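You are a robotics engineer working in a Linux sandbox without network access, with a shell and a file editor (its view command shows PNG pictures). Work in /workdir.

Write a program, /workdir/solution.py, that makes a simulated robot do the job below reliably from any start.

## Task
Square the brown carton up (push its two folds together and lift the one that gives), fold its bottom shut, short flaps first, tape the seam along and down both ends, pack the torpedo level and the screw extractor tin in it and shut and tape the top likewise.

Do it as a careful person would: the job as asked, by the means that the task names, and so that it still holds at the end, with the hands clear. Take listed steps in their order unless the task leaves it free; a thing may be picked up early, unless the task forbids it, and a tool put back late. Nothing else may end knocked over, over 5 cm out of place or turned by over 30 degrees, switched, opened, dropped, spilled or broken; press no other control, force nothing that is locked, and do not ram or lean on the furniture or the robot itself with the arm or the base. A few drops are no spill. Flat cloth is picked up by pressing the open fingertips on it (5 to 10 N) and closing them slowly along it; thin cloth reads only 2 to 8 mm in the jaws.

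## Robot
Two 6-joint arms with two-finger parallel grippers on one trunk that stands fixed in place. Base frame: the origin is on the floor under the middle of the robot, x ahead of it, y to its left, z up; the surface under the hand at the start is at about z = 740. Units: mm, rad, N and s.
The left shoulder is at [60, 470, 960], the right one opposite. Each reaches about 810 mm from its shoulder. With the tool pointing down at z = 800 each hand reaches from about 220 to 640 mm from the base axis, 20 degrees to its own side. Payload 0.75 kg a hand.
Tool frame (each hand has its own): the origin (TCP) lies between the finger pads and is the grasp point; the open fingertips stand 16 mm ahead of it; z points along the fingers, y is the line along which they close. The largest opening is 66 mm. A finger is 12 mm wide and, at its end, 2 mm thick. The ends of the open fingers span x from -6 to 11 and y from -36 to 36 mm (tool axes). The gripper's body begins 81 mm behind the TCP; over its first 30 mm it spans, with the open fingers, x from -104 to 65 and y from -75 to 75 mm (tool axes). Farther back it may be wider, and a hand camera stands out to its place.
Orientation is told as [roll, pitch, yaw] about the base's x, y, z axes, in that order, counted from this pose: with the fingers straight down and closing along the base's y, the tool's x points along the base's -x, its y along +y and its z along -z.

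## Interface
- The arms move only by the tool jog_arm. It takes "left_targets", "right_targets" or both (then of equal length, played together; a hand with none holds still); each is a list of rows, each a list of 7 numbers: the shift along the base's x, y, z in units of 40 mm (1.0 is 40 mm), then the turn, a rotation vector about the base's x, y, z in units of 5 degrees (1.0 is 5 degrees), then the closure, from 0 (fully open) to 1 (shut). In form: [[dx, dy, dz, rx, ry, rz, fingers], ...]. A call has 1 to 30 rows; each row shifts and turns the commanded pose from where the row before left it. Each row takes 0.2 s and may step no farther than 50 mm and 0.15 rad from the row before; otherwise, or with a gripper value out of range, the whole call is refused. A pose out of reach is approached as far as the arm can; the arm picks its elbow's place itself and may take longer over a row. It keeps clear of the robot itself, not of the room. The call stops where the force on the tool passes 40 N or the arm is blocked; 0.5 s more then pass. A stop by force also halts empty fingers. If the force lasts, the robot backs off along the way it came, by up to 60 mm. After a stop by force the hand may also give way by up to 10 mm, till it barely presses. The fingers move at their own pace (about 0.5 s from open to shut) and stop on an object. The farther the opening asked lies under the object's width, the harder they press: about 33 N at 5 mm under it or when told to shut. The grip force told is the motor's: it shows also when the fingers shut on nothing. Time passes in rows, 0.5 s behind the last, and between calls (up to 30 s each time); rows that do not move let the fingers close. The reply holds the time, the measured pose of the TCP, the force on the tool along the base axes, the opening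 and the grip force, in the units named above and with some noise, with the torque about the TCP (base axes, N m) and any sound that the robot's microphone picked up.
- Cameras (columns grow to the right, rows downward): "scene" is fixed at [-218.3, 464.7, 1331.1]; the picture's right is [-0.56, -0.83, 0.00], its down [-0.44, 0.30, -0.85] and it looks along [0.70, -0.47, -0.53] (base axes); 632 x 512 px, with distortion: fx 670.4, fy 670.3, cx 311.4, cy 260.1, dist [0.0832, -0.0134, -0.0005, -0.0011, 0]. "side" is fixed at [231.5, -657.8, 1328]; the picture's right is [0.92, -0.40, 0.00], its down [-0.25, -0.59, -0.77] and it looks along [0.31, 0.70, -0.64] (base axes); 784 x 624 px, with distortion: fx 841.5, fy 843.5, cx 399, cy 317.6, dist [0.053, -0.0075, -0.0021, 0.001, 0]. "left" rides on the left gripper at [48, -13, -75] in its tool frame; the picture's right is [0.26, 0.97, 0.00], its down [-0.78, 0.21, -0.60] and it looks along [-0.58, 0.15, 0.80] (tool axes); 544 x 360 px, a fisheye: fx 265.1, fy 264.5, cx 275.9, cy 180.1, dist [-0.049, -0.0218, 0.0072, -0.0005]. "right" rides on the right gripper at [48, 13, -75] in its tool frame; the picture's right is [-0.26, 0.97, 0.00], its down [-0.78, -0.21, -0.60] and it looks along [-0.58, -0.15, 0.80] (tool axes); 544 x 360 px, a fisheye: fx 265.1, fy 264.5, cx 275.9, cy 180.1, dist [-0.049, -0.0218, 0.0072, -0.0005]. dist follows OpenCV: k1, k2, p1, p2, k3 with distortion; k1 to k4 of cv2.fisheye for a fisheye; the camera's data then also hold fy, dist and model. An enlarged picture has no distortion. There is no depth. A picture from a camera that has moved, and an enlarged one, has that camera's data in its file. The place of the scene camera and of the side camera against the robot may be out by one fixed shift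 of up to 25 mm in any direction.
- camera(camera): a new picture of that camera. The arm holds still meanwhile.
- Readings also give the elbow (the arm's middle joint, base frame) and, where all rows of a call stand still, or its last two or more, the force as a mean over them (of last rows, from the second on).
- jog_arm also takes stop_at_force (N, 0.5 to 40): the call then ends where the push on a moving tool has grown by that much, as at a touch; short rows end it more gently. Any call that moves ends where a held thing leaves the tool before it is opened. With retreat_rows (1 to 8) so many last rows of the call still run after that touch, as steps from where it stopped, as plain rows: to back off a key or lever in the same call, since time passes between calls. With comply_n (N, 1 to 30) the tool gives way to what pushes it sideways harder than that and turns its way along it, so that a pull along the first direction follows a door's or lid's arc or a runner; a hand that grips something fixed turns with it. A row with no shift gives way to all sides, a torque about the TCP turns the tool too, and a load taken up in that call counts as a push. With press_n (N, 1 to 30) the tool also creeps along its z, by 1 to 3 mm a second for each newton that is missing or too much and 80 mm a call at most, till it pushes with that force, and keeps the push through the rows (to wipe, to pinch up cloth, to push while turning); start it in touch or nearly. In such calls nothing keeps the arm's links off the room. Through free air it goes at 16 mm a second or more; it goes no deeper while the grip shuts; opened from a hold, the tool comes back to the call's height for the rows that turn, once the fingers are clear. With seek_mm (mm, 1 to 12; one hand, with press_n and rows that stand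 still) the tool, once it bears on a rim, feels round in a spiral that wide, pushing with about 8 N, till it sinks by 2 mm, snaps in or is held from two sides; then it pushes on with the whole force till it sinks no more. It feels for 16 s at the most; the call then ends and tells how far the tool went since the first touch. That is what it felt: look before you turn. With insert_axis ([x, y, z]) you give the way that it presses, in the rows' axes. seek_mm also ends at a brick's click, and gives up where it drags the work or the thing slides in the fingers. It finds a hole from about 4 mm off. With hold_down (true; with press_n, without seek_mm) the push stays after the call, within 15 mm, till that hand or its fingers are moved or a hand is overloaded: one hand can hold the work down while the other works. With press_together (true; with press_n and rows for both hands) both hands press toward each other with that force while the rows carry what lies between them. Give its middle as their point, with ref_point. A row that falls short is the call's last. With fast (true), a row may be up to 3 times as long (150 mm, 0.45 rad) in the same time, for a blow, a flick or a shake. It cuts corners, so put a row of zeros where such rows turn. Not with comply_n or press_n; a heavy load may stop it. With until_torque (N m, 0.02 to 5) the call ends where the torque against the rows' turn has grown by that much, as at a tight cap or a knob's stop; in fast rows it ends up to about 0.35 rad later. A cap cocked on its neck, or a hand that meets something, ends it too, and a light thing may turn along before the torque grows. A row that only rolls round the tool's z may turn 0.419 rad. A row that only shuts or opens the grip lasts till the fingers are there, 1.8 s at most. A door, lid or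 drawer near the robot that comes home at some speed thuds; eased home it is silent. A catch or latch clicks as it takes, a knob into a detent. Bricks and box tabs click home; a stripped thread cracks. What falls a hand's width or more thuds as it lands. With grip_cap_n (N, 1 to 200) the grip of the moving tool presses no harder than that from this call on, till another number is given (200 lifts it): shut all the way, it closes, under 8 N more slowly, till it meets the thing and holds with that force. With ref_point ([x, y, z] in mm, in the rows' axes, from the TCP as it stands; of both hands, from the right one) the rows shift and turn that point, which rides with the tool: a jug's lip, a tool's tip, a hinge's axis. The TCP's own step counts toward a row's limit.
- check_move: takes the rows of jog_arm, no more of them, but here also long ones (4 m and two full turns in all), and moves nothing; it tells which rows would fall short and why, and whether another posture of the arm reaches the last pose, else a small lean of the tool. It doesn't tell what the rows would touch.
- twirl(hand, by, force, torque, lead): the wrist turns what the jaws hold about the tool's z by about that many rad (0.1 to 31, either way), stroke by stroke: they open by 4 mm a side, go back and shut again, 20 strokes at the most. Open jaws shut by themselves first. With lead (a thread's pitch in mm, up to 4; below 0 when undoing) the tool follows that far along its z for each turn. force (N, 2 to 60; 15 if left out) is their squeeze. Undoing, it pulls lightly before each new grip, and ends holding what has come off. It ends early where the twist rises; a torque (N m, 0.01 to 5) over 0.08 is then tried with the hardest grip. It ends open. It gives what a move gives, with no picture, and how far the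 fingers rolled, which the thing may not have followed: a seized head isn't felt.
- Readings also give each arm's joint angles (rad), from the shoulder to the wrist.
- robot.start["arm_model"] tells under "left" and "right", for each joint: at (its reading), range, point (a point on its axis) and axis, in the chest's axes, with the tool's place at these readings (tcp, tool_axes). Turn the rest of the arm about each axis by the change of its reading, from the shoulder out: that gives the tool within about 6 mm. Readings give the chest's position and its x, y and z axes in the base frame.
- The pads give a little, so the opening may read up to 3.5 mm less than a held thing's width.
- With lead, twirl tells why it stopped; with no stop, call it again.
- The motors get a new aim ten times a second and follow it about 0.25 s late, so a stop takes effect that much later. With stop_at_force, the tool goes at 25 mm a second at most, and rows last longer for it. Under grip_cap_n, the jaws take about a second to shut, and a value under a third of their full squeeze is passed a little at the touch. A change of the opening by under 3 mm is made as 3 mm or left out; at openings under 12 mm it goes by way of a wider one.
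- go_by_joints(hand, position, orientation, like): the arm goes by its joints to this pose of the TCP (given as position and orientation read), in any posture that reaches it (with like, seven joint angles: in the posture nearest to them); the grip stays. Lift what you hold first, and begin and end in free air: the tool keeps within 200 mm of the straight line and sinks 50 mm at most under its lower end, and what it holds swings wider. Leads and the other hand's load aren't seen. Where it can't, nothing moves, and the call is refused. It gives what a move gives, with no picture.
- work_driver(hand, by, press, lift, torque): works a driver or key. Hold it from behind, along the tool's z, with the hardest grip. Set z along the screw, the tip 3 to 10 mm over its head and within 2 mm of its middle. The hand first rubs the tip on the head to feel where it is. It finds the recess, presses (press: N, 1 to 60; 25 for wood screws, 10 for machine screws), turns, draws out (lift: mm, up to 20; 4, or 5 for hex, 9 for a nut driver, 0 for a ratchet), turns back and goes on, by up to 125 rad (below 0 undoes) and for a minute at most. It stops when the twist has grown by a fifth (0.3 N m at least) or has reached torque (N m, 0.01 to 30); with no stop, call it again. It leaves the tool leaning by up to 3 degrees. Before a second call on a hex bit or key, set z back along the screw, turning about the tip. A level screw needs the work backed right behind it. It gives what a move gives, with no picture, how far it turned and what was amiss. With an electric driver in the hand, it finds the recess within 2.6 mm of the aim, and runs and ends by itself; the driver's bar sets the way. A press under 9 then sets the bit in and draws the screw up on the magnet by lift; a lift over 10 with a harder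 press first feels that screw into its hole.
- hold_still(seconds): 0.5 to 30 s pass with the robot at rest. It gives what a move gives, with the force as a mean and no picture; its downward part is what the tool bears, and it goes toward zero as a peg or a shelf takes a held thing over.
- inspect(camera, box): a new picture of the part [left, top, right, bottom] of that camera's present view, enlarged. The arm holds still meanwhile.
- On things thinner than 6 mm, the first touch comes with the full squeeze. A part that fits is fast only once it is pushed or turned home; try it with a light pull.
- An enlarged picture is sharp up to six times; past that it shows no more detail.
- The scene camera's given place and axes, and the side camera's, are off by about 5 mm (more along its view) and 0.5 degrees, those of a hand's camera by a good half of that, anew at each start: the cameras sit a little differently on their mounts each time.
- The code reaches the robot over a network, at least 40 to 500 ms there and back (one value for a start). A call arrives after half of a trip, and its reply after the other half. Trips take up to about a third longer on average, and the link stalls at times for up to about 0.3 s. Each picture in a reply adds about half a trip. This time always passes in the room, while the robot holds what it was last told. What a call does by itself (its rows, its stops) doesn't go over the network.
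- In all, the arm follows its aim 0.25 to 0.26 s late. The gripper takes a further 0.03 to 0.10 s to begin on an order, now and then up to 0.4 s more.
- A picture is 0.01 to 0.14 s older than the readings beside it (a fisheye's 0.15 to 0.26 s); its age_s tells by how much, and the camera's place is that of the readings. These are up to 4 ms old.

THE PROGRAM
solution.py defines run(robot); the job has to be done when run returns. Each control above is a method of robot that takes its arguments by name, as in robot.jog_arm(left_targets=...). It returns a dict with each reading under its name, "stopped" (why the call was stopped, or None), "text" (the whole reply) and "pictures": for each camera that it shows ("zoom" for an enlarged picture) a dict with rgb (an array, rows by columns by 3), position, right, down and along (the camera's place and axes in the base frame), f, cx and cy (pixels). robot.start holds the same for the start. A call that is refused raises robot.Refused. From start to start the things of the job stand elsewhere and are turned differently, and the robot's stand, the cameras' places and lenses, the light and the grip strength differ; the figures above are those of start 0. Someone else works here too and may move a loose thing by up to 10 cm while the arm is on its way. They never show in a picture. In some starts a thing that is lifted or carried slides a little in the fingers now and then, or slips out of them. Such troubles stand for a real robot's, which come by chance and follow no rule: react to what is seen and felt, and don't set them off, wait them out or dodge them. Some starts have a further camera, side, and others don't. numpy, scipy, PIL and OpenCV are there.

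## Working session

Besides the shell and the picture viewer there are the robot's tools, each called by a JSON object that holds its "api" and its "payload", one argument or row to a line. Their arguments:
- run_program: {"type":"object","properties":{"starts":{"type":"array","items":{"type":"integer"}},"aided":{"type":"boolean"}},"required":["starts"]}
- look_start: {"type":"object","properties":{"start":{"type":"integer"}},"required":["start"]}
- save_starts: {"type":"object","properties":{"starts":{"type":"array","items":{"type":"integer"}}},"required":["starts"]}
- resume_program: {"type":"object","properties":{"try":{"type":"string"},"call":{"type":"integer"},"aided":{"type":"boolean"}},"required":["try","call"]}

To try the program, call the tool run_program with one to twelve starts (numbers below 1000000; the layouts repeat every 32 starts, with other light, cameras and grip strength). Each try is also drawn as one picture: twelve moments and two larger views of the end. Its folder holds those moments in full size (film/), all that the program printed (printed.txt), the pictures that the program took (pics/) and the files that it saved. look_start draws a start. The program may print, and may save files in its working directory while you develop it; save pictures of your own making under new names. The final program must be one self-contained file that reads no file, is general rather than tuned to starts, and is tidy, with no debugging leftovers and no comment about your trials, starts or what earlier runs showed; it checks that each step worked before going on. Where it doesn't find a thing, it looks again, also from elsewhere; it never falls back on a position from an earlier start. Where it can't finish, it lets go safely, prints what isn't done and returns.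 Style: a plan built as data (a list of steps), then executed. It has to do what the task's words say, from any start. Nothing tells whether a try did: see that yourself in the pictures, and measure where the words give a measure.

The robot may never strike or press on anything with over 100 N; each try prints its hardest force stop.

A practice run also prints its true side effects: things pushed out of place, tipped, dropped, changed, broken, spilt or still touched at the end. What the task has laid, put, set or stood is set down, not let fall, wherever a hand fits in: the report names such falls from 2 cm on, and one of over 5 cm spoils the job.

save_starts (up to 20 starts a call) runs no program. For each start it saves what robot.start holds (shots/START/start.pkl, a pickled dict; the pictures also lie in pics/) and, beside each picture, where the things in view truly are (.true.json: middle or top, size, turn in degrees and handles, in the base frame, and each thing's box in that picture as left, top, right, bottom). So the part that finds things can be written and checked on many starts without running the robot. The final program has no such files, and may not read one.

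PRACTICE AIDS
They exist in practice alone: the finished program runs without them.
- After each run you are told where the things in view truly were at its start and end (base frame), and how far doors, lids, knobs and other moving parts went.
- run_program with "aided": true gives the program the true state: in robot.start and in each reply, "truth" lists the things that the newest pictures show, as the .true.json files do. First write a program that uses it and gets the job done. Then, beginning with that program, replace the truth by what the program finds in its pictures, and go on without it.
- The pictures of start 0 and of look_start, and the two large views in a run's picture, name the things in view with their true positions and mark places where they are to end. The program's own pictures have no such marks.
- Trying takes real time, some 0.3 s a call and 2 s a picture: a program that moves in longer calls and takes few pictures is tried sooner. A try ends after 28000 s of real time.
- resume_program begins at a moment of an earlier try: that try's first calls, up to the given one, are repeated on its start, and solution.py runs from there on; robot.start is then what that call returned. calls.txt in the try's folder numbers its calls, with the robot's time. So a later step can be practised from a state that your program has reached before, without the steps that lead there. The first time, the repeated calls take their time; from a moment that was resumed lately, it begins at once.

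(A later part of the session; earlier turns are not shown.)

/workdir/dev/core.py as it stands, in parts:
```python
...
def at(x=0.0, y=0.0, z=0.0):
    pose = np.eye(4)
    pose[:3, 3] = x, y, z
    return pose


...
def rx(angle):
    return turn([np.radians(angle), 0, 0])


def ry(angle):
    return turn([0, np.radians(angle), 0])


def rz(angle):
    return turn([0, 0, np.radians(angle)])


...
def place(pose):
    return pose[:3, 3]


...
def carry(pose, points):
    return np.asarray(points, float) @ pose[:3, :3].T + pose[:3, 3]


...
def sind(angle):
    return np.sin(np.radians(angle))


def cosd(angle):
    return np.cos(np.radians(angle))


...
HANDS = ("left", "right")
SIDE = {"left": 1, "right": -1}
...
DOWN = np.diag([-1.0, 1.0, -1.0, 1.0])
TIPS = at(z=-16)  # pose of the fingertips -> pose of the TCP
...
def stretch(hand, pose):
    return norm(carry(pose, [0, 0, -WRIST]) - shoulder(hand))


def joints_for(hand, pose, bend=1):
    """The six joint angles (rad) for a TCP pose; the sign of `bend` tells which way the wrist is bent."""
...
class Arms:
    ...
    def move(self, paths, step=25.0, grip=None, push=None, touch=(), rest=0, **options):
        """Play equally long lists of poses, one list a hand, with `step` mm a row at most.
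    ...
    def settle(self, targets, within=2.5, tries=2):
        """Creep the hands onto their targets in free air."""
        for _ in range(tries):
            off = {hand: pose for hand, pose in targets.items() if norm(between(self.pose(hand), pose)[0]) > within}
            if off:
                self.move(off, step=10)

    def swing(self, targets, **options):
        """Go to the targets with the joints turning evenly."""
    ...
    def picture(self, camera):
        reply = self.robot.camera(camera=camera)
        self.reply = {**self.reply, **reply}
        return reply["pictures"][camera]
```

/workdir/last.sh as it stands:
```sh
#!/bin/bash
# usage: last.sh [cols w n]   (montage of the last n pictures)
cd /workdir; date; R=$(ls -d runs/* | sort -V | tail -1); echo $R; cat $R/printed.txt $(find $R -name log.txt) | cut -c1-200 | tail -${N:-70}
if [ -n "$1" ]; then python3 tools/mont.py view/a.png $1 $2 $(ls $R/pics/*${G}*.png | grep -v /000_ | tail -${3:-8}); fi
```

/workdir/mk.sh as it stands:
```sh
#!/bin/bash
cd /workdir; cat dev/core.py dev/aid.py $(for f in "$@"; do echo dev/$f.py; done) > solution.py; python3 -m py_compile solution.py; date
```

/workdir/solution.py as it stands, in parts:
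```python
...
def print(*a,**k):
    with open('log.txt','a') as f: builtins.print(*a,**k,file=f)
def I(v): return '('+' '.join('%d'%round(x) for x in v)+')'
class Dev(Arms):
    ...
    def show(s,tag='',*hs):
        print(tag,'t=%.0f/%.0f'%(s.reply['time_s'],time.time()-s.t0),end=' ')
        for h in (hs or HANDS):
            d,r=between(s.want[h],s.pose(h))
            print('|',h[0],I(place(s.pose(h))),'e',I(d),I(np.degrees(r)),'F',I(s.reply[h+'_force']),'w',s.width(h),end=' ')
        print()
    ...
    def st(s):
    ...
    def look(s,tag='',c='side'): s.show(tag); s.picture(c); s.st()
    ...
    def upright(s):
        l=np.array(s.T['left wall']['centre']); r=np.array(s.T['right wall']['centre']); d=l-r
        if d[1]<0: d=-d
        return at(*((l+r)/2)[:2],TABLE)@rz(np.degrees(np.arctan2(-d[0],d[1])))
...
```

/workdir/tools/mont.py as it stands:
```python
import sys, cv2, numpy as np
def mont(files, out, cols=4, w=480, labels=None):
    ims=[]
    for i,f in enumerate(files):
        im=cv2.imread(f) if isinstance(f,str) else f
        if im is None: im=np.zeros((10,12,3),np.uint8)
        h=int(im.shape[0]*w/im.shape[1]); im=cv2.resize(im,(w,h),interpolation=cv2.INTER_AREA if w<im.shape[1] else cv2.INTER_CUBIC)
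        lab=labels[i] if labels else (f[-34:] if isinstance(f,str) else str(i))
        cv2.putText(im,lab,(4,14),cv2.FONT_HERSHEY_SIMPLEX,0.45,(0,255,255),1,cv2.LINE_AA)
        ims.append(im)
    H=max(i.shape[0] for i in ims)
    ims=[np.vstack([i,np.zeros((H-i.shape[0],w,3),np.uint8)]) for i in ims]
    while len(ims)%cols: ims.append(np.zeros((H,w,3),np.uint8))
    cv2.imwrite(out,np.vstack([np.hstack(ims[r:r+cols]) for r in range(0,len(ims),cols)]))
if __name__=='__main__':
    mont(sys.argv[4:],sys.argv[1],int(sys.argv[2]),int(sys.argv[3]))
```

```bash
cd /workdir && for r in 021_start19 023_start19 022_start25; do echo == $r; tail -32 runs/$r/solution.py | cut -c1-220; cat runs/$r/log.txt | cut -c1-200 | tail -22; ls runs/$r/pics | grep png | tr '\n' ' '; done
```

```text
== 021_start19
def uframe(b):
    T=b.truth(); l=V(*T['left wall']['centre']); r=V(*T['right wall']['centre']); d=l-r
    return V(*((l+r)/2)[:2],740),Rz(np.degrees(np.arctan2(-d[0],d[1])))
def shorts(b,O,F,zh,look,amax=145,r=48):
    def pose(h,a,r=r,up=0):
        s=1 if h=='left' else -1
        R=F@Rx(-s*np.interp(a,[0,130],[38,22]))@Rz(-s*90)@DOWN; t=np.radians(a)
        p=O+F@V(0,s*(120-r*np.sin(t)+9*np.cos(t)),zh+r*np.cos(t)+9*np.sin(t)+up)
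        return (p-16*R[:,2],R,0)
    def both(L,**kw): b.go(**{h:[pose(h,*l) for l in L] for h in SH},**kw)
    for h in SH: b.jgo(h,*pose(h,-35,r,60)[:2])
    both([(-25,)]); b.show('beside'); look()
    both([(a,) for a in range(-10,91,10)],step=10); b.show(90); look()
    both([(a,) for a in range(100,amax+1,5)],step=10,hold=2); b.show(amax); look()
    both([(110,),(90,),(90,r,100)],step=15); b.show('out'); look()
def longs(b,O,F,zh,look,r=68):
    def pose(h,a,r=r,up=0):
        s=1 if h=='left' else -1
        R=F@Ry(-s*np.interp(a,[0,60],[15,0]))@Rx(-s*40)@Rz(-s*90)@DOWN; t=np.radians(a)
        p=O+F@V(-s*(85-r*np.sin(t)+7*np.cos(t)),s*45,zh+r*np.cos(t)+7*np.sin(t)+up)
        return (p-16*R[:,2],R,1)
    def both(L,**kw): b.go(**{h:[pose(h,*l) for l in L] for h in SH},**kw)
    both([(0,r,60),(-25,r,50),(-20,)]); b.show('beside'); look()
    for a0,a1 in ((-10,20),(25,45),(50,70),(75,95)):
        both([(a,) for a in range(a0,a1+1,5)],step=10); b.show(a1); look()
def run(robot):
    b=Bot(robot); sync(b); b.cam('side')
    O,F=uframe(b); print(O,F[:,1])
    def look(): b.cam('side'); b.st()
    b.go(left=[(b.p['left']+V(-20,40,50),None,None)],right=[(b.p['right']+V(0,-30,60),None,None)])
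    longs(b,O,F,187,look)
    b.cam('left'); b.cam('right'); b.cam('scene')
[ 427. -133.  740.] [0.02 1.   0.  ]
beside t=136/7 | l (309 -76 988) e (-1 0 -12) (1 1 0) F (4 -8 4) w 0.0 | r (543 -190 979) e (-1 0 -22) (-1 2 0) F (22 7 2) w 0.0 
   carton [339.0, -128.0, 876.0] yaw -90.0 tilt 90 wall 89.0 bottom LRFB 80 63 0 0 top LRFB 0 0 1 0
20 t=139/11 | l (352 -76 996) e (-5 1 -9) (1 0 0) F (-13 16 -3) w 0.0 | r (502 -195 983) e (5 -5 -22) (-1 2 0) F (21 4 2) w 0.0 
   carton [348.0, -110.0, 876.0] yaw -107.0 tilt 90 wall 90.9 bottom LRFB 80 63 3 6 top LRFB 0 0 0 0
   TEXT ['stopped in row 5 (left hand): the force on the tool passed its limit at 40 N (the readings are from after the stop); the commanded pose is now the measured one']
STOPPED stopped in row 5 (left hand): the force on the tool passed its limit at 40 N (the readings are from after the stop); the commanded pose is now the measured one
45 t=141/16 | l (358 -85 995) e (0 0 0) (0 0 0) F (9 -12 4) w 0.0 | r (497 -220 987) e (0 0 0) (0 0 0) F (-12 -6 -3) w 0.0 
   carton [353.0, -115.0, 876.0] yaw -116.0 tilt 90 wall 91.0 bottom LRFB 80 63 2 6 top LRFB 0 0 0 0
   TEXT ['stopped in row 5 (left hand): the force on the tool passed its limit at 40 N (the readings are from after the stop); the commanded pose is now the measured one']
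STOPPED stopped in row 5 (left hand): the force on the tool passed its limit at 40 N (the readings are from after the stop); the commanded pose is now the measured one
70 t=143/20 | l (362 -81 995) e (0 0 0) (0 0 0) F (-3 5 -1) w 0.0 | r (495 -219 988) e (0 0 0) (0 0 0) F (-12 -4 -6) w 0.0 
   carton [357.0, -111.0, 876.0] yaw -118.0 tilt 90 wall 91.0 bottom LRFB 80 63 3 7 top LRFB 0 0 0 0
   TEXT ['stopped in row 6 (left hand): the force on the tool passed its limit at 40 N (the readings are from after the stop); the commanded pose is now the measured one']
STOPPED stopped in row 6 (left hand): the force on the tool passed its limit at 40 N (the readings are from after the stop); the commanded pose is now the measured one
95 t=145/24 | l (366 -85 995) e (0 0 0) (0 0 0) F (8 -11 4) w 0.0 | r (494 -228 988) e (0 0 0) (0 0 0) F (-12 -6 -4) w 0.0 
   carton [360.0, -113.0, 876.0] yaw -121.0 tilt 90 wall 90.9 bottom LRFB 80 63 3 6 top LRFB 0 0 0 0
097_scene.png 100_side.png 103_side.png 106_side.png 108_side.png 110_side.png 112_side.png 113_left.png 114_right.png 115_scene.png == 023_start19
    both([(a,) for a in range(100,amax+1,5)],step=10,hold=2); b.show(amax); look()
    both([(110,),(90,),(90,r,100)],step=15); b.show('out'); look()
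def longs(b,O,F,zh,look,r=68):
    def pose(h,a,r=r,up=0):
        s=1 if h=='left' else -1
        R=F@Ry(-s*np.interp(a,[0,60],[15,0]))@Rx(-s*40)@Rz(-s*90)@DOWN; t=np.radians(a)
        p=O+F@V(-s*(85-r*np.sin(t)+7*np.cos(t)),s*45,zh+r*np.cos(t)+7*np.sin(t)+up)
        return (p-16*R[:,2],R,1)
    def both(L,**kw): b.go(**{h:[pose(h,*l) for l in L] for h in SH},**kw)
    both([(0,r,60),(-25,r,50),(-20,)]); b.show('beside'); look()
    for a0,a1 in ((-10,20),(25,45),(50,70),(75,95)):
        both([(a,) for a in range(a0,a1+1,5)],step=10); b.show(a1); look()
def fix(b,n=2,tol=2.0,mask=(1,1,1),**T):
    for i in range(n):
        E={h:(np.asarray(p)-b.pos(h))*mask for h,p in T.items()}
        if max(np.linalg.norm(e) for e in E.values())<tol: break
        b.go(**{h:[(b.p[h]+e,None,None)] for h,e in E.items()},hold=1)
def pinch(b,O,F,zh,look,depth=25,g=1.0):
    R=F@Ry(-18)@DOWN
    def P(h,y,z): s=1 if h=='left' else -1; return O+F@V(15,s*(120+y),zh+z)-16*R[:,2]
    def both(y,z,g,**kw): b.go(**{h:[(P(h,y,z),R,g)] for h in SH},**kw)
    for h in SH: b.jgo(h,P(h,75,45),R)
    both(-18,42,0,step=15); fix(b,**{h:P(h,-18,42) for h in SH}); b.show('in'); look()
    both(-18,-depth-6,0,step=12); b.show('down'); look()
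    b.go(**{h:[(P(h,-18+15*t,-depth-6),R,g*t) for t in (.2,.4,.6,.8,1)] for h in SH},hold=3); b.show('pinch'); look()
    b.go(**{h:[(P(h,-18+15*t,-depth-6),R,g*t) for t in (.66,.33,0)] for h in SH},hold=1)
    both(-18,60,0,step=15); b.show('up'); look()
def run(robot):
    b=Bot(robot); b.cam('side'); sync(b)
    O,F=uframe(b); print(O,F[:,1])
    def look(): b.cam('side'); b.st()
    pinch(b,O,F,183,look)
[ 429.5 -133.   740. ] [0.02 1.   0.  ]
   TEXT ['left hand out of reach, approached as far as the arm can: row 5 (row 5: the arm is stretched; short by 4.0 mm and 0.0 rad)']
   TEXT ['left hand out of reach, approached as far as the arm can: row 1 (row 1: the arm is stretched; short by 20.0 mm and 0.0 rad)']
   TEXT ['left hand out of reach, approached as far as the arm can: row 1 (row 1: the arm is stretched; short by 21.0 mm and 0.0 rad)']
in t=119/18 | l (451 10 973) e (28 125 -23) (1 0 2) F (-1 11 1) w 65.0 | r (438 -243 980) e (1 -68 -7) (-1 1 0) F (-10 -14 -3) w 65.0 
   carton [350.0, -117.0, 876.0] yaw -94.0 tilt 90 wall 85.8 bottom LRFB 35 50 0 -1 top LRFB 0 0 1 0
down t=122/23 | l (454 83 867) e (12 114 -41) (2 2 0) F (14 -16 -1) w 66.1 | r (436 -287 908) e (-1 -52 1) (1 0 0) F (3 4 9) w 66.1 
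   carton [344.0, -161.0, 877.0] yaw -90.0 tilt 90 wall 87.4 bottom LRFB 18 135 -1 -1 top LRFB 0 0 0 1
pinch t=125/28 | l (454 98 867) e (12 115 -40) (2 2 0) F (12 -15 -2) w 0.0 | r (436 -304 901) e (-1 -53 -6) (0 1 0) F (8 6 5) w 7.6 
   carton [341.0, -183.0, 877.0] yaw -88.0 tilt 90 wall 87.3 bottom LRFB 18 172 -1 -1 top LRFB 0 0 0 1
up t=128/35 | l (457 84 953) e (16 116 -46) (2 2 0) F (0 2 -7) w 65.8 | r (435 -293 977) e (-3 -58 -22) (-1 2 0) F (-1 -1 -8) w 66.1 
   carton [340.0, -195.0, 876.0] yaw -88.0 tilt 90 wall 87.5 bottom LRFB 18 114 -1 -1 top LRFB 0 0 0 1
077_side.png 078_side.png 088_side.png 090_side.png 093_side.png 096_side.png == 022_start25
    both([(a,) for a in range(100,amax+1,5)],step=10,hold=2); b.show(amax); look()
    both([(110,),(90,),(90,r,100)],step=15); b.show('out'); look()
def longs(b,O,F,zh,look,r=68):
    def pose(h,a,r=r,up=0):
        s=1 if h=='left' else -1
        R=F@Ry(-s*np.interp(a,[0,60],[15,0]))@Rx(-s*40)@Rz(-s*90)@DOWN; t=np.radians(a)
        p=O+F@V(-s*(85-r*np.sin(t)+7*np.cos(t)),s*45,zh+r*np.cos(t)+7*np.sin(t)+up)
        return (p-16*R[:,2],R,1)
    def both(L,**kw): b.go(**{h:[pose(h,*l) for l in L] for h in SH},**kw)
    both([(0,r,60),(-25,r,50),(-20,)]); b.show('beside'); look()
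    for a0,a1 in ((-10,20),(25,45),(50,70),(75,95)):
        both([(a,) for a in range(a0,a1+1,5)],step=10); b.show(a1); look()
def run(robot):
    b=Bot(robot); b.g['right']=1
    print({k:(v if k not in('pictures','arm_model','truth','text') else '') for k,v in robot.start.items() if 'right' in k or not k.startswith('left')})
    def gun(p,psi,lean,gam,gu=-187):
        t=V(np.cos(np.radians(psi)),np.sin(np.radians(psi)),0); L=np.radians(lean)
        u=-(t*np.sin(L)+V(0,0,np.cos(L))); v=-t*np.cos(L)+V(0,0,np.sin(L)); G=np.column_stack([u,v,np.cross(u,v)])
        return p+G@V(gu,32,4),G@Ry(gam)@DOWN
    b.to('right',*gun(V(480,-200,950),150,0,-36)); b.show()
    def path(c,psi,zt):
        t=V(np.cos(np.radians(psi)),np.sin(np.radians(psi)),0); C=V(*c,0)
        return [(C+t*s+V(0,0,zt+z),l) for s,z,l in ((-136,-60,0),(-136,12,0),(-60,12,20),(60,12,45),(136,12,60),(136,-60,60),(150,-60,30),(170,-20,20))]
    for gam in (-36,-10):
      for psi in (125,140,155,170):
        for c in ((380,-120),(430,-120),(430,-30)):
          for zt in (926,841):
            p0,R0=b.p['right'],b.R['right']; rows=[]
            for p,l in path(c,psi,zt):
                P,R=gun(p,psi,l,gam); rows.append([*((P-p0)/40),*(np.degrees(lg(R@R0.T))/5),1.]); p0,R0=P,R
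            r=robot.check_move(right_targets=[[float(x) for x in q] for q in rows])
            print(gam,psi,c,zt,r['text'][:200].replace('\n',' '))
-10 125 (430, -120) 926 right hand would fall short: row 3, 4, 5, 6, 7, 8 (row 3: joint 4 at its end (1 is at the shoulder); short by 72.0 mm and 0.175 rad; another posture of the arm reaches the last
-10 125 (430, -120) 841 right hand would fall short: row 3, 4, 5, 6, 7, 8 (row 3: joint 4 at its end (1 is at the shoulder); short by 78.0 mm and 0.192 rad; another posture of the arm reaches the last
-10 125 (430, -30) 926 right hand would fall short: row 3, 4, 5, 6, 7, 8 (row 3: joint 4 at its end (1 is at the shoulder); short by 132.0 mm and 0.314 rad; another posture of the arm reaches the last
-10 125 (430, -30) 841 right hand would fall short: row 3, 4, 5, 6, 7, 8 (row 3: joint 4 at its end (1 is at the shoulder); short by 140.0 mm and 0.332 rad; another posture of the arm reaches the last
-10 140 (380, -120) 926 right hand would fall short: row 4, 5, 6, 7, 8 (row 4: joint 4 at its end (1 is at the shoulder); short by 188.0 mm and 0.419 rad; another posture of the arm reaches the last p
-10 140 (380, -120) 841 right hand would fall short: row 4, 5, 6, 7, 8 (row 4: joint 4 at its end (1 is at the shoulder); short by 194.0 mm and 0.436 rad; another posture of the arm reaches the last p
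-10 140 (430, -120) 926 right hand would fall short: row 4, 5, 6, 7, 8 (row 4: joint 4 at its end (1 is at the shoulder); short by 158.0 mm and 0.349 rad; another posture of the arm reaches the last p
-10 140 (430, -120) 841 right hand would fall short: row 4, 5, 6, 7, 8 (row 4: joint 4 at its end (1 is at the shoulder); short by 163.0 mm and 0.367 rad; another posture of the arm reaches the last p
-10 140 (430, -30) 926 right hand would fall short: row 3, 4, 5, 6, 7, 8 (row 3: joint 4 at its end (1 is at the shoulder); short by 10.0 mm and 0.017 rad; another posture of the arm reaches the last 
-10 140 (430, -30) 841 right hand would fall short: row 3, 4, 5, 6, 7, 8 (row 3: joint 4 at its end (1 is at the shoulder); short by 14.0 mm and 0.035 rad; another posture of the arm reaches the last 
-10 155 (380, -120) 926 right hand would fall short: row 4, 5, 6, 7, 8 (row 4: joint 4 at its end (1 is at the shoulder); short by 76.0 mm and 0.157 rad; another posture of the arm reaches the last po
-10 155 (380, -120) 841 right hand would fall short: row 4, 5, 6, 7, 8 (row 4: joint 4 at its end (1 is at the shoulder); short by 84.0 mm and 0.175 rad; another posture of the arm reaches the last po
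-10 155 (430, -120) 926 right hand would fall short: row 4, 5, 6, 7, 8 (row 4: joint 4 at its end (1 is at the shoulder); short by 39.0 mm and 0.087 rad; another posture of the arm reaches the last po
-10 155 (430, -120) 841 right hand would fall short: row 4, 5, 6, 7, 8 (row 4: joint 4 at its end (1 is at the shoulder); short by 46.0 mm and 0.105 rad; another posture of the arm reaches the last po
-10 155 (430, -30) 926 right hand would fall short: row 4, 5, 6, 7, 8 (row 4: joint 4 at its end (1 is at the shoulder); short by 82.0 mm and 0.175 rad; another posture of the arm reaches the last pos
-10 155 (430, -30) 841 right hand would fall short: row 4, 5, 6, 7, 8 (row 4: joint 4 at its end (1 is at the shoulder); short by 88.0 mm and 0.192 rad; another posture of the arm reaches the last pos
-10 170 (380, -120) 926 right hand would fall short: row 5, 6, 7 (row 5: joint 4 at its end (1 is at the shoulder); short by 86.0 mm and 0.192 rad; another posture of the arm reaches the last pose)
-10 170 (380, -120) 841 right hand would fall short: row 5, 6, 7 (row 5: joint 4 at its end (1 is at the shoulder); short by 90.0 mm and 0.192 rad; another posture of the arm reaches the last pose)
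-10 170 (430, -120) 926 right hand would fall short: row 5, 6, 7 (row 5: joint 4 at its end (1 is at the shoulder); short by 40.0 mm and 0.087 rad; another posture of the arm reaches the last pose)
-10 170 (430, -120) 841 right hand would fall short: row 5, 6, 7 (row 5: joint 4 at its end (1 is at the shoulder); short by 45.0 mm and 0.105 rad; another posture of the arm reaches the last pose)
-10 170 (430, -30) 926 right hand would fall short: row 5, 6, 7 (row 5: joint 4 at its end (1 is at the shoulder); short by 68.0 mm and 0.157 rad; another posture of the arm reaches the last pose)
-10 170 (430, -30) 841 right hand would fall short: row 5, 6, 7 (row 5: joint 4 at its end (1 is at the shoulder); short by 74.0 mm and 0.157 rad; another posture of the arm reaches the last pose)ls: cannot access 'runs/022_start25/pics': No such file or directory
```

```bash
cd /workdir && sed -i 's/^STIFFNESS = .*/STIFFNESS = np.array([150e3, 160e3, 230e3, 120e3, 120e3, 120e3])  # N mm \/ rad/' dev/core.py && cat > dev/x2.py <<'E'
LEVEL=rx(-90)@rz(-90)@DOWN
def aim_in(h,dip,roll):
    "tool points in from this hand's end; roll 0: the D405 is up, roll 90: it is on the far side"
    s=SIDE[h]
    return ry(0)@rx(s*dip)@ry(roll)@rz(0 if s>0 else 180)@LEVEL
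def prong(h,U,x,d,z,dip,roll,w):
    "lower fingertip at x, d inside the end, height z; roll: the upper finger leans to the far side"
    R=aim_in(h,dip,90+roll); n=R[:3,1]*np.sign(R[2,1])
    return U@at(x,SIDE[h]*(122-d),z)@at(*(n*w/2))@R@TIPS
def fork(b,U,zh,x=-57,dip=30):
    def both(L,**kw): return b.move({h:[prong(h,U,x,d,zh+z,dip,r,w) for d,z,r,w in L] for h in HANDS},**kw)
    P={h:prong(h,U,x,-35,zh+50,dip,-40,66) for h in HANDS}
    b.swing(P,grip=0); b.settle(P); b.look('beside')
    both([(30,48,-40,66),(35,20,-40,66),(35,-8,-40,66)],step=10,touch=HANDS,rest=2); b.look('pinned')
    both([(35,-8,-10,66)],step=8,touch=HANDS); b.look('r-10')
    both([(35,-8,10,50)],step=8,touch=HANDS,grip=1-50/66,rest=2); b.look('r10')
    both([(35,-8,15,30)],step=8,touch=HANDS,grip=1-30/66,rest=2); b.look('r15'); b.picture('left')
E
cat > dev/x3.py <<'E'
def main(b):
    b.picture('side'); U=b.upright(); b.st(); b.show()
    b.move({h:at(0,SIDE[h]*110,20)@b.aim[h] for h in HANDS})
    fork(b,U,183)
E
./mk.sh x2 x3; python3 - <<'E'
exec(open('/workdir/solution.py').read())
import builtins
U=at(429,-133,740)
for h in HANDS:
  for r in (-40,0,15):
    P=prong(h,U,-57,35,183,30,r,66); builtins.print(h,r,I(place(P)),P[:3,0],P[:3,2],I(np.degrees(joints_for(h,P))),round(stretch(h,P)))
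E
```

```text
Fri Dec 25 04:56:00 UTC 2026
left -40 (351 -45 953) [-0.77  0.32 -0.56] [-0.   -0.87 -0.5 ] (50 27 93 79 35 -50) 458
left 0 (372 -49 960) [-1.  0.  0.] [-0.   -0.87 -0.5 ] (48 29 88 75 37 -5) 476
left 15 (381 -48 959) [-0.97 -0.13  0.22] [-0.   -0.87 -0.5 ] (47 30 86 74 38 10) 481
right -40 (351 -221 953) [-0.77 -0.32 -0.56] [ 0.    0.87 -0.5 ] (15 4 129 75 60 -75) 315
right 0 (372 -217 960) [-1. -0. -0.] [-0.    0.87 -0.5 ] (14 6 124 74 61 -32) 337
right 15 (381 -218 959) [-0.97  0.13  0.22] [-0.    0.87 -0.5 ] (14 8 122 73 61 -17) 345
```

{"api": "resume_program", "payload": {
  "try": "020_start19",
  "call": 75,
  "aided": true
}}

```text
start 19: the program ran to its end; ended at 149 s after 13 calls; force stops 0; side effects: pa carton right bottom is still touched; pa carton front bottom is still touched; pa carton left bottom is still touched; picture: runs/033_start19/film.png
truly, at the start (base frame, mm): brown carton middle [356.0, -142.0, 742.0], turned -91.0 degrees; torpedo level middle [343.0, 150.0, 759.0], turned -143.0 degrees; brown carton inside top [311.0, -141.0, 828.0], turned -91.0 degrees; screw extractor tin middle [520.0, 143.0, 755.0], turned -100.0 degrees; brown carton left wall middle [357.0, -106.0, 749.0], turned to 2.0 degrees (shut 90.0, open 0.0); brown carton left bottom flap middle [267.0, -105.0, 749.0], turned to 0.0 degrees (shut 90.0, open 0.0); brown carton front bottom flap middle [262.0, -140.0, 742.0], turned to 0.0 degrees (shut 90.0, open 0.0); brown carton left top flap middle [447.0, -108.0, 749.0], turned to 0.0 degrees (shut 90.0, open 0.0); brown carton front top flap middle [450.0, -143.0, 742.0], turned to 0.0 degrees (shut 90.0, open 0.0); brown carton back wall middle [353.0, -311.0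, 752.0], turned to 178.0 degrees (shut 90.0, open 0.0); brown carton back bottom flap middle [259.0, -310.0, 752.0], turned to 0.0 degrees (shut 90.0, open 0.0); brown carton back top flap middle [447.0, -313.0, 752.0], turned to 0.0 degrees (shut 90.0, open 0.0); brown carton right wall middle [352.0, -347.0, 745.0], turned to 2.0 degrees (shut 90.0, open 0.0); brown carton right bottom flap middle [263.0, -345.0, 745.0], turned to -0.0 degrees (shut 90.0, open 0.0); brown carton right top flap middle [442.0, -348.0, 745.0], turned to -0.0 degrees (shut 90.0, open 0.0)
truly, at the end (base frame, mm): brown carton middle [341.0, -133.0, 884.0], turned -90.0 degrees; torpedo level middle [337.0, 166.0, 759.0], turned -148.0 degrees; brown carton inside top [429.0, -132.0, 925.0], turned -90.0 degrees; screw extractor tin middle [520.0, 143.0, 755.0], turned -100.0 degrees; brown carton right bottom flap middle [430.0, -213.0, 924.0], turned to 94.6 degrees (shut 90.0, open 0.0); brown carton left bottom flap middle [428.0, -51.0, 909.0], turned to 114.2 degrees (shut 90.0, open 0.0); brown carton front bottom flap middle [380.0, -132.0, 956.0], turned to 57.2 degrees (shut 90.0, open 0.0); brown carton right wall middle [428.0, -256.0, 880.0], turned to 88.8 degrees (shut 90.0, open 0.0); brown carton left wall middle [427.0, -12.0, 880.0], turned to 88.8 degrees (shut 90.0, open 0.0); brown carton back bottom flap middle [518.0, -135.0, 970.0], turned to 0.0 degrees (shut 90.0, open 0.0); brown carton left top flap middle [423.0, -12.0, 790.0], turned to -0.0 degrees (shut 90.0, open 0.0); brown carton right top flap middle [424.0, -256.0, 791.0], turned to -0.0 degrees (shut 90.0, open 0.0); brown carton back wall middle [514.0, -135.0, 877.0], turned to 91.1 degrees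 (shut 90.0, open 0.0); brown carton front top flap middle [337.0, -133.0, 790.0], turned to -0.1 degrees (shut 90.0, open 0.0); brown carton back top flap middle [513.0, -135.0, 783.0], turned to -3.5 degrees (shut 90.0, open 0.0); leaflet middle [717.0, -166.0, 873.0], turned -95.0 degrees
truly, parts that move: brown carton left wall turns from 90 (shut) to 0 (open) degrees: 2 at the start, 2 to 89.3 on the way, 88.8 at the end; brown carton left bottom flap turns from 90 (shut) to 0 (open) degrees: 0 at the start, 0 to 114.2 on the way, 114.2 at the end; brown carton front bottom flap turns from 90 (shut) to 0 (open) degrees: 0 at the start, 0 to 57.2 on the way, 57.2 at the end; brown carton left top flap turns from 90 (shut) to 0 (open) degrees: 0 at the start, 0 to 0 on the way, -0 at the end; brown carton front top flap turns from 90 (shut) to 0 (open) degrees: 0 at the start, -0.2 to 1.7 on the way, -0.1 at the end; brown carton back wall turns from 90 (shut) to 0 (open) degrees: 178 at the start, 90.7 to 178 on the way, 91.1 at the end; brown carton back bottom flap turns from 90 (shut) to 0 (open) degrees: 0 at the start, 0 to 0 on the way, 0 at the end; brown carton back top flap turns from 90 (shut) to 0 (open) degrees: 0 at the start, -3.5 to 1.6 on the way, -3.5 at the end
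```

```bash
cd /workdir && ./last.sh 3 520 6
```

```text
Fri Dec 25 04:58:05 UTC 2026
runs/033_start19
   carton (340 -131 876) yaw -91.0 tilt 90 wall 89.3 bottom LRFB 80 63 0 0 top LRFB 0 0 2 0
 t=131/2 | l (429 -50 972) e (0 0 0) (0 0 0) F (-5 5 0) w 66.1 | r (425 -214 970) e (0 0 0) (0 0 0) F (-1 0 -8) w 66.1 
beside t=138/9 | l (352 26 1004) e (0 0 1) (0 0 0) F (-10 6 -1) w 66.1 | r (346 -290 1002) e (0 0 0) (0 0 -1) F (2 1 5) w 66.1 
   carton (340 -131 876) yaw -91.0 tilt 90 wall 89.3 bottom LRFB 80 63 0 0 top LRFB 0 0 2 0
pinned t=142/14 | l (352 -43 960) e (2 0 15) (-1 -2 0) F (1 3 15) w 65.0 | r (349 -218 955) e (2 2 10) (1 -1 0) F (2 -3 17) w 65.0 
   carton (343 -131 876) yaw -91.0 tilt 90 wall 89.3 bottom LRFB 98 96 2 0 top LRFB 0 0 0 2
r-10 t=145/19 | l (373 -46 964) e (7 1 13) (-1 -2 1) F (-6 7 8) w 65.0 | r (364 -216 959) e (1 1 8) (1 -3 1) F (-13 -5 10) w 65.0 
   carton (340 -131 876) yaw -91.0 tilt 90 wall 89.3 bottom LRFB 96 95 28 0 top LRFB 0 0 2 0
r10 t=147/24 | l (378 -45 955) e (2 -1 11) (-1 -4 -1) F (-5 4 7) w 48.7 | r (371 -215 952) e (-2 6 7) (1 -2 1) F (-14 2 8) w 50.4 
   carton (343 -131 876) yaw -91.0 tilt 90 wall 89.1 bottom LRFB 98 95 46 0 top LRFB 0 0 0 1
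   TEXT ['stopped in row 4 (left hand): the arm was blocked; the commanded pose is now the measured one']
```

View /workdir/view/a.png

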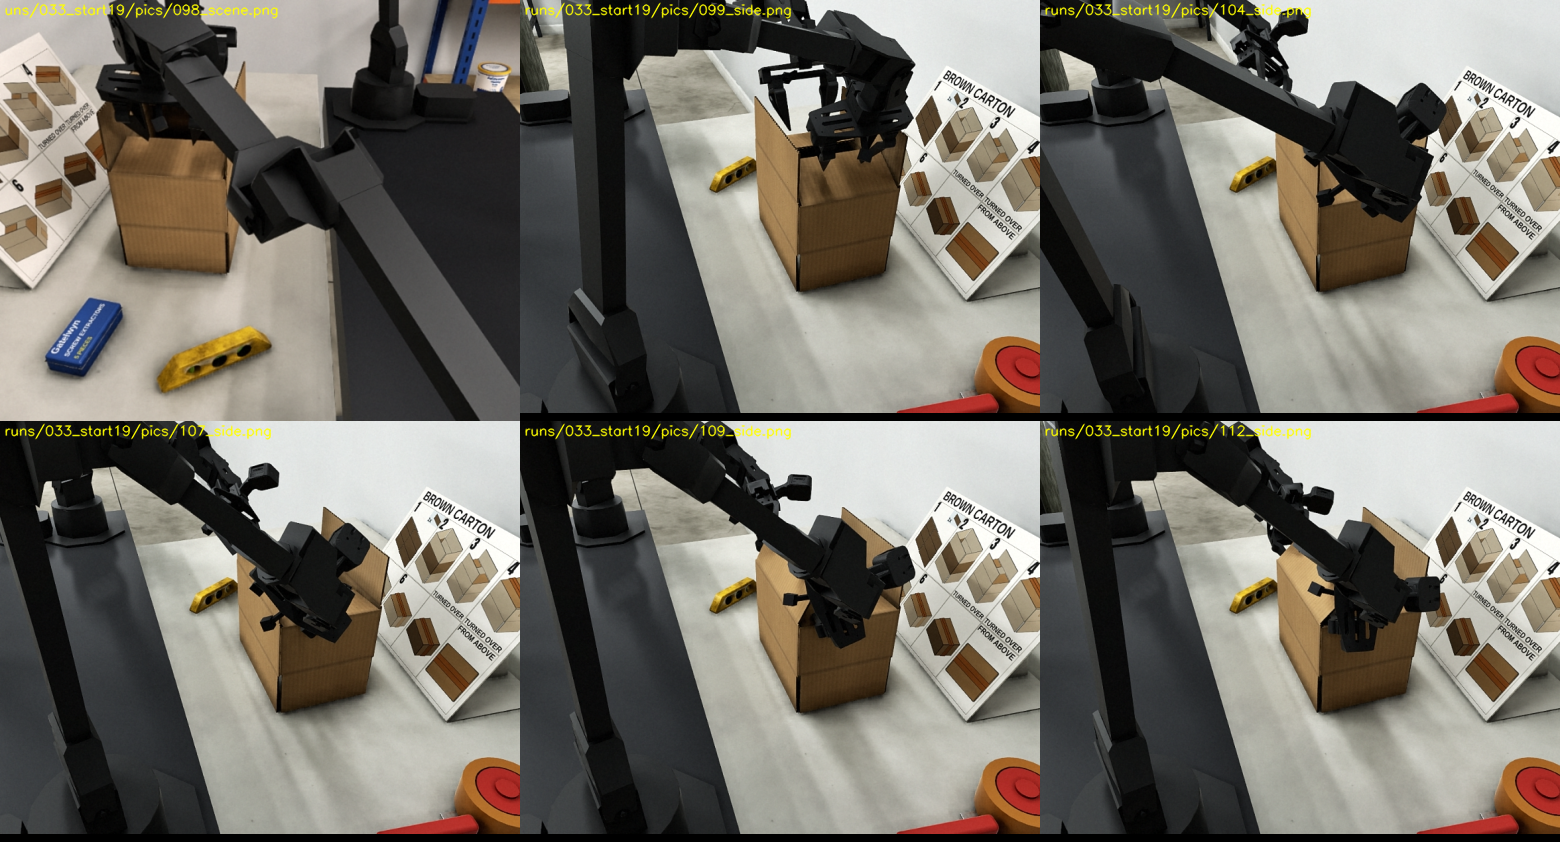

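```bash
cd /workdir && cat > dev/x2.py <<'E'
LEVEL=rx(-90)@rz(-90)@DOWN
def aim_in(h,dip,roll):
    "tool points in from this hand's end; roll 0: the D405 is up, roll 90: it is on the far side"
    s=SIDE[h]
    return rx(s*dip)@ry(roll)@rz(0 if s>0 else 180)@LEVEL
def prong(h,U,x,d,z,dip,roll,w,which=1):
    "lower (1) or upper (-1) fingertip at x, d inside the end, height z; roll: the upper finger leans to the far side"
    R=aim_in(h,dip,90+roll); n=R[:3,1]*np.sign(R[2,1])
    return U@at(x,SIDE[h]*(122-d),z)@at(*(which*n*w/2))@R@TIPS
def fork(b,U,zh,f):
    "f=-1: near long flap"
    def P(h,x,d,z,dip,r,w,which): return prong(h,U,f*x,d,zh+z,dip,f*r,w,which)
    def both(L,**kw): return b.move({h:[P(h,*l) for l in L] for h in HANDS},grip=1-L[-1][5]/66,**kw)
    T={h:P(h,57,-45,50,30,40,66,1) for h in HANDS}
    b.swing(T,grip=0); b.settle(T)
    both([(57,30,48,30,40,66,1),(57,35,20,30,40,66,1),(57,35,-8,30,40,66,1)],step=10,touch=HANDS,rest=1); b.look('pinned')
    both([(57,35,-8,30,10,66,1)],step=10,touch=HANDS)
    both([(57,35,-8,30,-15,52,1)],step=10,touch=HANDS); b.look('rolled')
    both([(42,32,33,45,0,66,-1)],step=8,touch=HANDS); b.look('slid')
    both([(28,28,20,48,0,66,-1),(25,28,-4,48,0,66,-1)],step=8,touch=HANDS,rest=2); b.look('flat')
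    both([(25,28,25,48,0,66,-1),(45,20,75,45,0,66,-1),(50,-40,100,35,0,66,-1)],step=15); b.look('off')
E
cat > dev/x3.py <<'E'
def main(b):
    b.picture('side'); U=b.upright()
    b.move({h:at(0,SIDE[h]*110,20)@b.aim[h] for h in HANDS})
    fork(b,U,183,-1); U=b.upright()
    fork(b,U,183,1); b.picture('scene')
E
./mk.sh x2 x3
```

```text
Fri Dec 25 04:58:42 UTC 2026
```

{"api": "resume_program", "payload": {
  "try": "020_start19",
  "call": 75,
  "aided": true
}}

```text
start 19: the program ran to its end; ended at 166 s after 22 calls; force stops 0; side effects: pa carton left bottom is still touched; pa carton back bottom is still touched; pa carton right bottom is still touched; picture: runs/034_start19/film.png
truly, at the start (base frame, mm): brown carton middle [356.0, -142.0, 742.0], turned -91.0 degrees; torpedo level middle [343.0, 150.0, 759.0], turned -143.0 degrees; brown carton inside top [311.0, -141.0, 828.0], turned -91.0 degrees; screw extractor tin middle [520.0, 143.0, 755.0], turned -100.0 degrees; brown carton left wall middle [357.0, -106.0, 749.0], turned to 2.0 degrees (shut 90.0, open 0.0); brown carton left bottom flap middle [267.0, -105.0, 749.0], turned to 0.0 degrees (shut 90.0, open 0.0); brown carton front bottom flap middle [262.0, -140.0, 742.0], turned to 0.0 degrees (shut 90.0, open 0.0); brown carton left top flap middle [447.0, -108.0, 749.0], turned to 0.0 degrees (shut 90.0, open 0.0); brown carton front top flap middle [450.0, -143.0, 742.0], turned to 0.0 degrees (shut 90.0, open 0.0); brown carton back wall middle [353.0, -311.0, 752.0], turned to 178.0 degrees (shut 90.0, open 0.0); brown carton back bottom flap middle [259.0, -310.0, 752.0], turned to 0.0 degrees (shut 90.0, open 0.0); brown carton back top flap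 middle [447.0, -313.0, 752.0], turned to 0.0 degrees (shut 90.0, open 0.0); brown carton right wall middle [352.0, -347.0, 745.0], turned to 2.0 degrees (shut 90.0, open 0.0); brown carton right bottom flap middle [263.0, -345.0, 745.0], turned to -0.0 degrees (shut 90.0, open 0.0); brown carton right top flap middle [442.0, -348.0, 745.0], turned to -0.0 degrees (shut 90.0, open 0.0)
truly, at the end (base frame, mm): brown carton middle [375.0, -98.0, 876.0], turned -81.0 degrees; torpedo level middle [337.0, 166.0, 759.0], turned -148.0 degrees; brown carton inside top [459.0, -85.0, 926.0], turned -81.0 degrees; screw extractor tin middle [520.0, 143.0, 755.0], turned -100.0 degrees; brown carton right bottom flap middle [473.0, -166.0, 926.0], turned to 92.5 degrees (shut 90.0, open 0.0); brown carton left bottom flap middle [446.0, -10.0, 924.0], turned to 95.5 degrees (shut 90.0, open 0.0); brown carton back bottom flap middle [518.0, -82.0, 970.0], turned to 35.9 degrees (shut 90.0, open 0.0); brown carton right wall middle [480.0, -208.0, 881.0], turned to 87.8 degrees (shut 90.0, open 0.0); brown carton left wall middle [443.0, 33.0, 881.0], turned to 87.8 degrees (shut 90.0, open 0.0); brown carton back wall middle [548.0, -78.0, 886.0], turned to 92.2 degrees (shut 90.0, open 0.0); brown carton front bottom flap middle [385.0, -96.0, 968.0], turned to 19.5 degrees (shut 90.0, open 0.0); brown carton right top flap middle [485.0, -207.0, 791.0], turned to 0.0 degrees (shut 90.0, open 0.0); brown carton left top flap middle [448.0, 33.0, 791.0], turned to -0.0 degrees (shut 90.0, open 0.0); brown carton back top flap middle [553.0, -77.0, 792.0], turned to -0.6 degrees (shut 90.0, open 0.0); leaflet middle [717.0, -166.0, 873.0], turned -95.0 degrees; brown carton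 front top flap middle [378.0, -97.0, 783.0], turned to -3.3 degrees (shut 90.0, open 0.0)
truly, parts that move: brown carton left wall turns from 90 (shut) to 0 (open) degrees: 2 at the start, 2 to 89.3 on the way, 87.8 at the end; brown carton left bottom flap turns from 90 (shut) to 0 (open) degrees: 0 at the start, 0 to 114.9 on the way, 95.5 at the end; brown carton front bottom flap turns from 90 (shut) to 0 (open) degrees: 0 at the start, 0 to 47 on the way, 19.5 at the end; brown carton left top flap turns from 90 (shut) to 0 (open) degrees: 0 at the start, 0 to 0 on the way, -0 at the end; brown carton front top flap turns from 90 (shut) to 0 (open) degrees: 0 at the start, -14.9 to 1.7 on the way, -3.3 at the end; brown carton back wall turns from 90 (shut) to 0 (open) degrees: 178 at the start, 90.7 to 178 on the way, 92.2 at the end; brown carton back bottom flap turns from 90 (shut) to 0 (open) degrees: 0 at the start, 0 to 36 on the way, 35.9 at the end; brown carton back top flap turns from 90 (shut) to 0 (open) degrees: 0 at the start, -0.6 to 13.9 on the way, -0.6 at the end
```

```bash
cd /workdir && ./last.sh 4 390 8; tail -2 $(ls -d runs/* | sort -V | tail -1)/calls.txt
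```

```text
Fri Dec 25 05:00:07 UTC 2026
runs/034_start19
pinned t=141/10 | l (352 -43 960) e (2 1 15) (-1 -2 0) F (3 1 14) w 65.2 | r (349 -219 955) e (2 1 10) (1 -2 0) F (1 -5 18) w 65.0 
   carton (343 -131 876) yaw -91.0 tilt 90 wall 89.3 bottom LRFB 98 96 2 0 top LRFB 0 0 0 2
rolled t=146/18 | l (380 -46 956) e (2 -2 12) (0 -6 -2) F (-4 3 6) w 51.2 | r (372 -215 953) e (-3 5 8) (0 -4 2) F (-14 0 8) w 52.9 
   carton (343 -132 876) yaw -90.0 tilt 90 wall 89.0 bottom LRFB 97 95 47 0 top LRFB 0 0 0 1
slid t=148/22 | l (384 -14 959) e (-3 -6 15) (-2 -1 0) F (-3 -1 1) w 65.2 | r (382 -256 946) e (-1 1 2) (0 0 0) F (-4 0 -5) w 66.1 
   carton (366 -113 877) yaw -86.0 tilt 90 wall 87.7 bottom LRFB 110 82 30 0 top LRFB 0 0 -4 3
flat t=151/27 | l (403 -10 955) e (-1 -7 46) (-4 -2 0) F (-4 4 29) w 64.1 | r (398 -263 907) e (-2 -1 -2) (-1 0 0) F (3 1 6) w 66.1 
   carton (386 -109 874) yaw -86.0 tilt 90 wall 87.7 bottom LRFB 115 81 30 0 top LRFB 0 0 -15 14
off t=154/32 | l (382 60 1001) e (1 -1 -4) (1 0 0) F (10 -10 -1) w 66.1 | r (374 -326 1004) e (0 0 -1) (0 0 -1) F (11 0 0) w 66.1 
   carton (379 -94 876) yaw -83.0 tilt 90 wall 87.7 bottom LRFB 97 77 20 0 top LRFB 0 0 -1 1
pinned t=162/39 | l (532 12 959) e (0 0 14) (-1 0 0) F (5 1 13) w 65.5 | r (554 -162 952) e (-2 1 7) (1 0 0) F (10 0 12) w 65.2 
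   carton (378 -94 876) yaw -83.0 tilt 90 wall 88.0 bottom LRFB 93 89 20 2 top LRFB 0 0 0 1
   TEXT ['stopped in row 7 (left hand): the arm was blocked (hand on something outside); the commanded pose is now the measured one']
96 164.0 s jog_arm
97 166.2 s jog_arm
```

View /workdir/view/a.png

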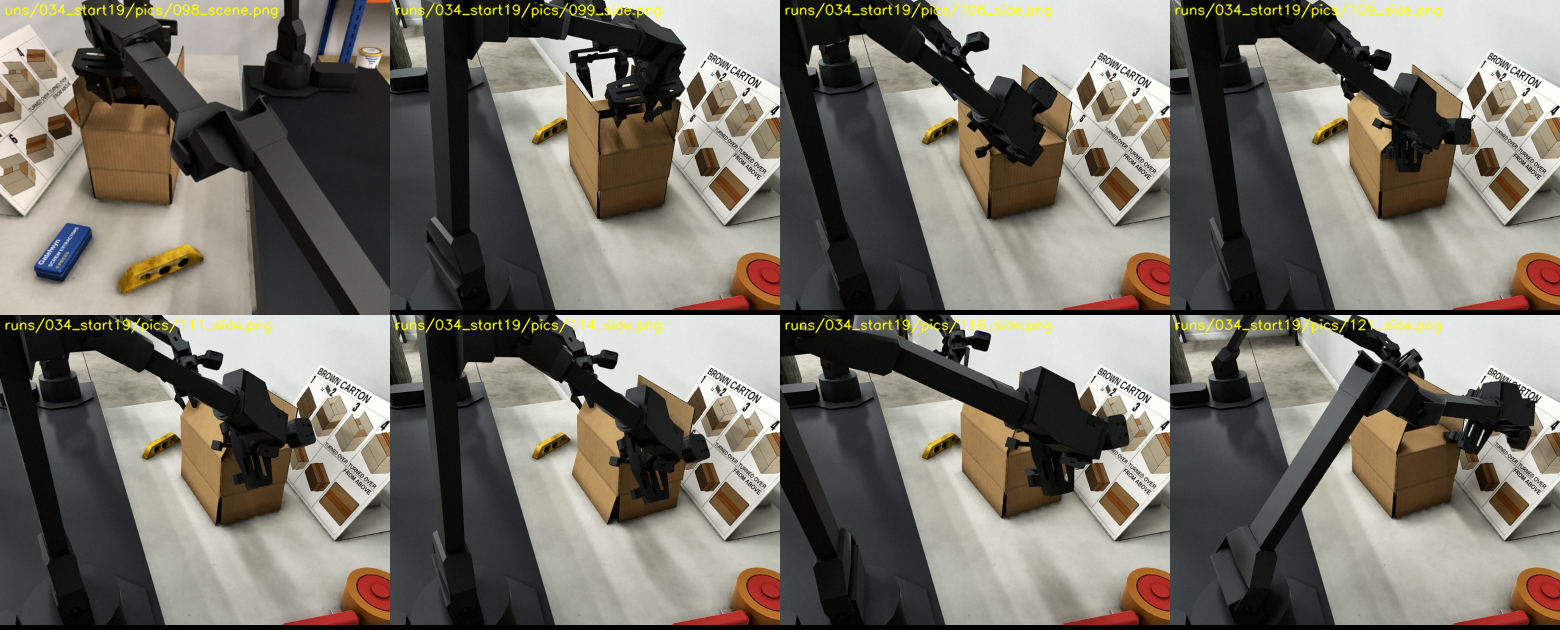

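```bash
cd /workdir && cat > /tmp/k1.py <<'E'
exec(open('/workdir/dev/core.py').read())
np.set_printoptions(precision=0,suppress=True,linewidth=200)
def gunpose(U,s,z,lean):
    # U: carton frame, y = travel
    G=np.eye(4); G[:3,0]=[0,-sind(lean),-cosd(lean)]; G[:3,1]=[0,-cosd(lean),sind(lean)]; G[:3,2]=np.cross(G[:3,0],G[:3,1])
    return U@at(0,s,z)@G
path=[(-134,-60,0),(-134,12,0),(-60,12,15),(60,12,40),(134,12,50),(134,-60,50)]
for flip in (0,180):
 for gam in (0,-20,-36):
  grip=at(-184,32,-2)@ry(gam)@rz(flip)@DOWN
  for yaw,c in ((10,(390,-120)),(20,(390,-90)),(30,(390,-70))):
    U=at(*c,740)@rz(yaw)
    o=[]
    for zt in (189,104):
        Ps=[gunpose(U,s,zt+z,l)@grip for s,z,l in path]
        Q=np.degrees([joints_for('right',P) for P in Ps])
        low=min(carry(P,[[x,y,z] for x,y in ((-104,0),(65,0),(0,75),(0,-75),(-25,75),(-25,-75),(25,75),(25,-75)) for z in (-81,-111)])[:,2].min() for P in Ps[-1:])
        o.append('q3 %4d..%4d q4 %3d..%3d q5 %4d..%4d st %d..%d w%s low %d'%(Q[:,3].min(),Q[:,3].max(),Q[:,4].min(),Q[:,4].max(),Q[:,5].min(),Q[:,5].max(),min(stretch('right',P) for P in Ps),max(stretch('right',P) for P in Ps),carry(Ps[-1],[0,0,-200]),low))
    print(flip,gam,yaw,' | '.join(o))
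E
python3 /tmp/k1.py
```

```text
0 0 10 q3 -137.. -90 q4  41.. 71 q5 -137.. -28 st 242..586 w[ 151.   96. 1012.] low 938 | q3 -145.. -95 q4  56.. 72 q5 -124.. -12 st 223..574 w[151.  96. 927.] low 853
0 0 20 q3 -155.. -93 q4  32.. 65 q5 -131.. -17 st 271..568 w[ 117.   81. 1012.] low 938 | q3 -160.. -99 q4  50.. 67 q5 -118..  -8 st 254..555 w[117.  81. 927.] low 853
0 0 30 q3 -175.. -99 q4  27.. 59 q5 -122..  -3 st 303..536 w[  91.   51. 1012.] low 938 | q3 -176..-106 q4  45.. 62 q5 -109..  -1 st 288..523 w[ 91.  51. 927.] low 853
0 -20 10 q3  -99.. -72 q4  29.. 89 q5 -154.. -67 st 284..648 w[ 154.  150. 1056.] low 957 | q3 -128.. -77 q4  30.. 88 q5 -147.. -33 st 246..632 w[154. 150. 971.] low 872
0 -20 20 q3 -115.. -66 q4  17.. 84 q5 -156.. -57 st 311..629 w[ 110.  135. 1056.] low 957 | q3 -147.. -76 q4  19.. 82 q5 -149.. -22 st 276..612 w[110. 135. 971.] low 872
0 -20 30 q3 -161.. -24 q4   6.. 75 q5 -154.. -17 st 341..597 w[  76.  103. 1056.] low 957 | q3 -173.. -79 q4  11.. 72 q5 -136..  -4 st 310..578 w[ 76. 103. 971.] low 872
0 -36 10 q3  -70.. -35 q4  30..103 q5 -155..-117 st 331..699 w[ 173.  191. 1087.] low 971 | q3  -83.. -52 q4  22..101 q5 -149.. -79 st 285..680 w[ 173.  191. 1002.] low 886
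0 -36 20 q3  -69.. -22 q4  22.. 98 q5 -158..-130 st 359..681 w[ 122.  179. 1087.] low 971 | q3  -85.. -39 q4  12.. 96 q5 -151.. -85 st 317..661 w[ 122.  179. 1002.] low 886
0 -36 30 q3  -67..  -4 q4  18.. 93 q5 -174..-141 st 388..649 w[  79.  148. 1087.] low 971 | q3  -67..  -8 q4   2.. 90 q5 -170..-122 st 349..629 w[  79.  148. 1002.] low 886
180 0 10 q3 -137.. -90 q4  41.. 71 q5   42.. 151 st 242..586 w[ 151.   96. 1012.] low 938 | q3 -145.. -95 q4  56.. 72 q5   55.. 167 st 223..574 w[151.  96. 927.] low 853
180 0 20 q3 -155.. -93 q4  32.. 65 q5   48.. 162 st 271..568 w[ 117.   81. 1012.] low 938 | q3 -160.. -99 q4  50.. 67 q5   61.. 171 st 254..555 w[117.  81. 927.] low 853
180 0 30 q3 -175.. -99 q4  27.. 59 q5   57.. 176 st 303..536 w[  91.   51. 1012.] low 938 | q3 -176..-106 q4  45.. 62 q5   70.. 178 st 288..523 w[ 91.  51. 927.] low 853
180 -20 10 q3  -99.. -72 q4  29.. 89 q5   25.. 112 st 284..648 w[ 154.  150. 1056.] low 957 | q3 -128.. -77 q4  30.. 88 q5   32.. 146 st 246..632 w[154. 150. 971.] low 872
180 -20 20 q3 -115.. -66 q4  17.. 84 q5   23.. 122 st 311..629 w[ 110.  135. 1056.] low 957 | q3 -147.. -76 q4  19.. 82 q5   30.. 157 st 276..612 w[110. 135. 971.] low 872
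180 -20 30 q3 -161.. -24 q4   6.. 75 q5   25.. 162 st 341..597 w[  76.  103. 1056.] low 957 | q3 -173.. -79 q4  11.. 72 q5   43.. 175 st 310..578 w[ 76. 103. 971.] low 872
180 -36 10 q3  -70.. -35 q4  30..103 q5   24..  62 st 331..699 w[ 173.  191. 1087.] low 971 | q3  -83.. -52 q4  22..101 q5   30.. 100 st 285..680 w[ 173.  191. 1002.] low 886
180 -36 20 q3  -69.. -22 q4  22.. 98 q5   21..  49 st 359..681 w[ 122.  179. 1087.] low 971 | q3  -85.. -39 q4  12.. 96 q5   28..  94 st 317..661 w[ 122.  179. 1002.] low 886
180 -36 30 q3  -67..  -4 q4  18.. 93 q5    5..  38 st 388..649 w[  79.  148. 1087.] low 971 | q3  -67..  -8 q4   2.. 90 q5    9..  57 st 349..629 w[  79.  148. 1002.] low 886
```

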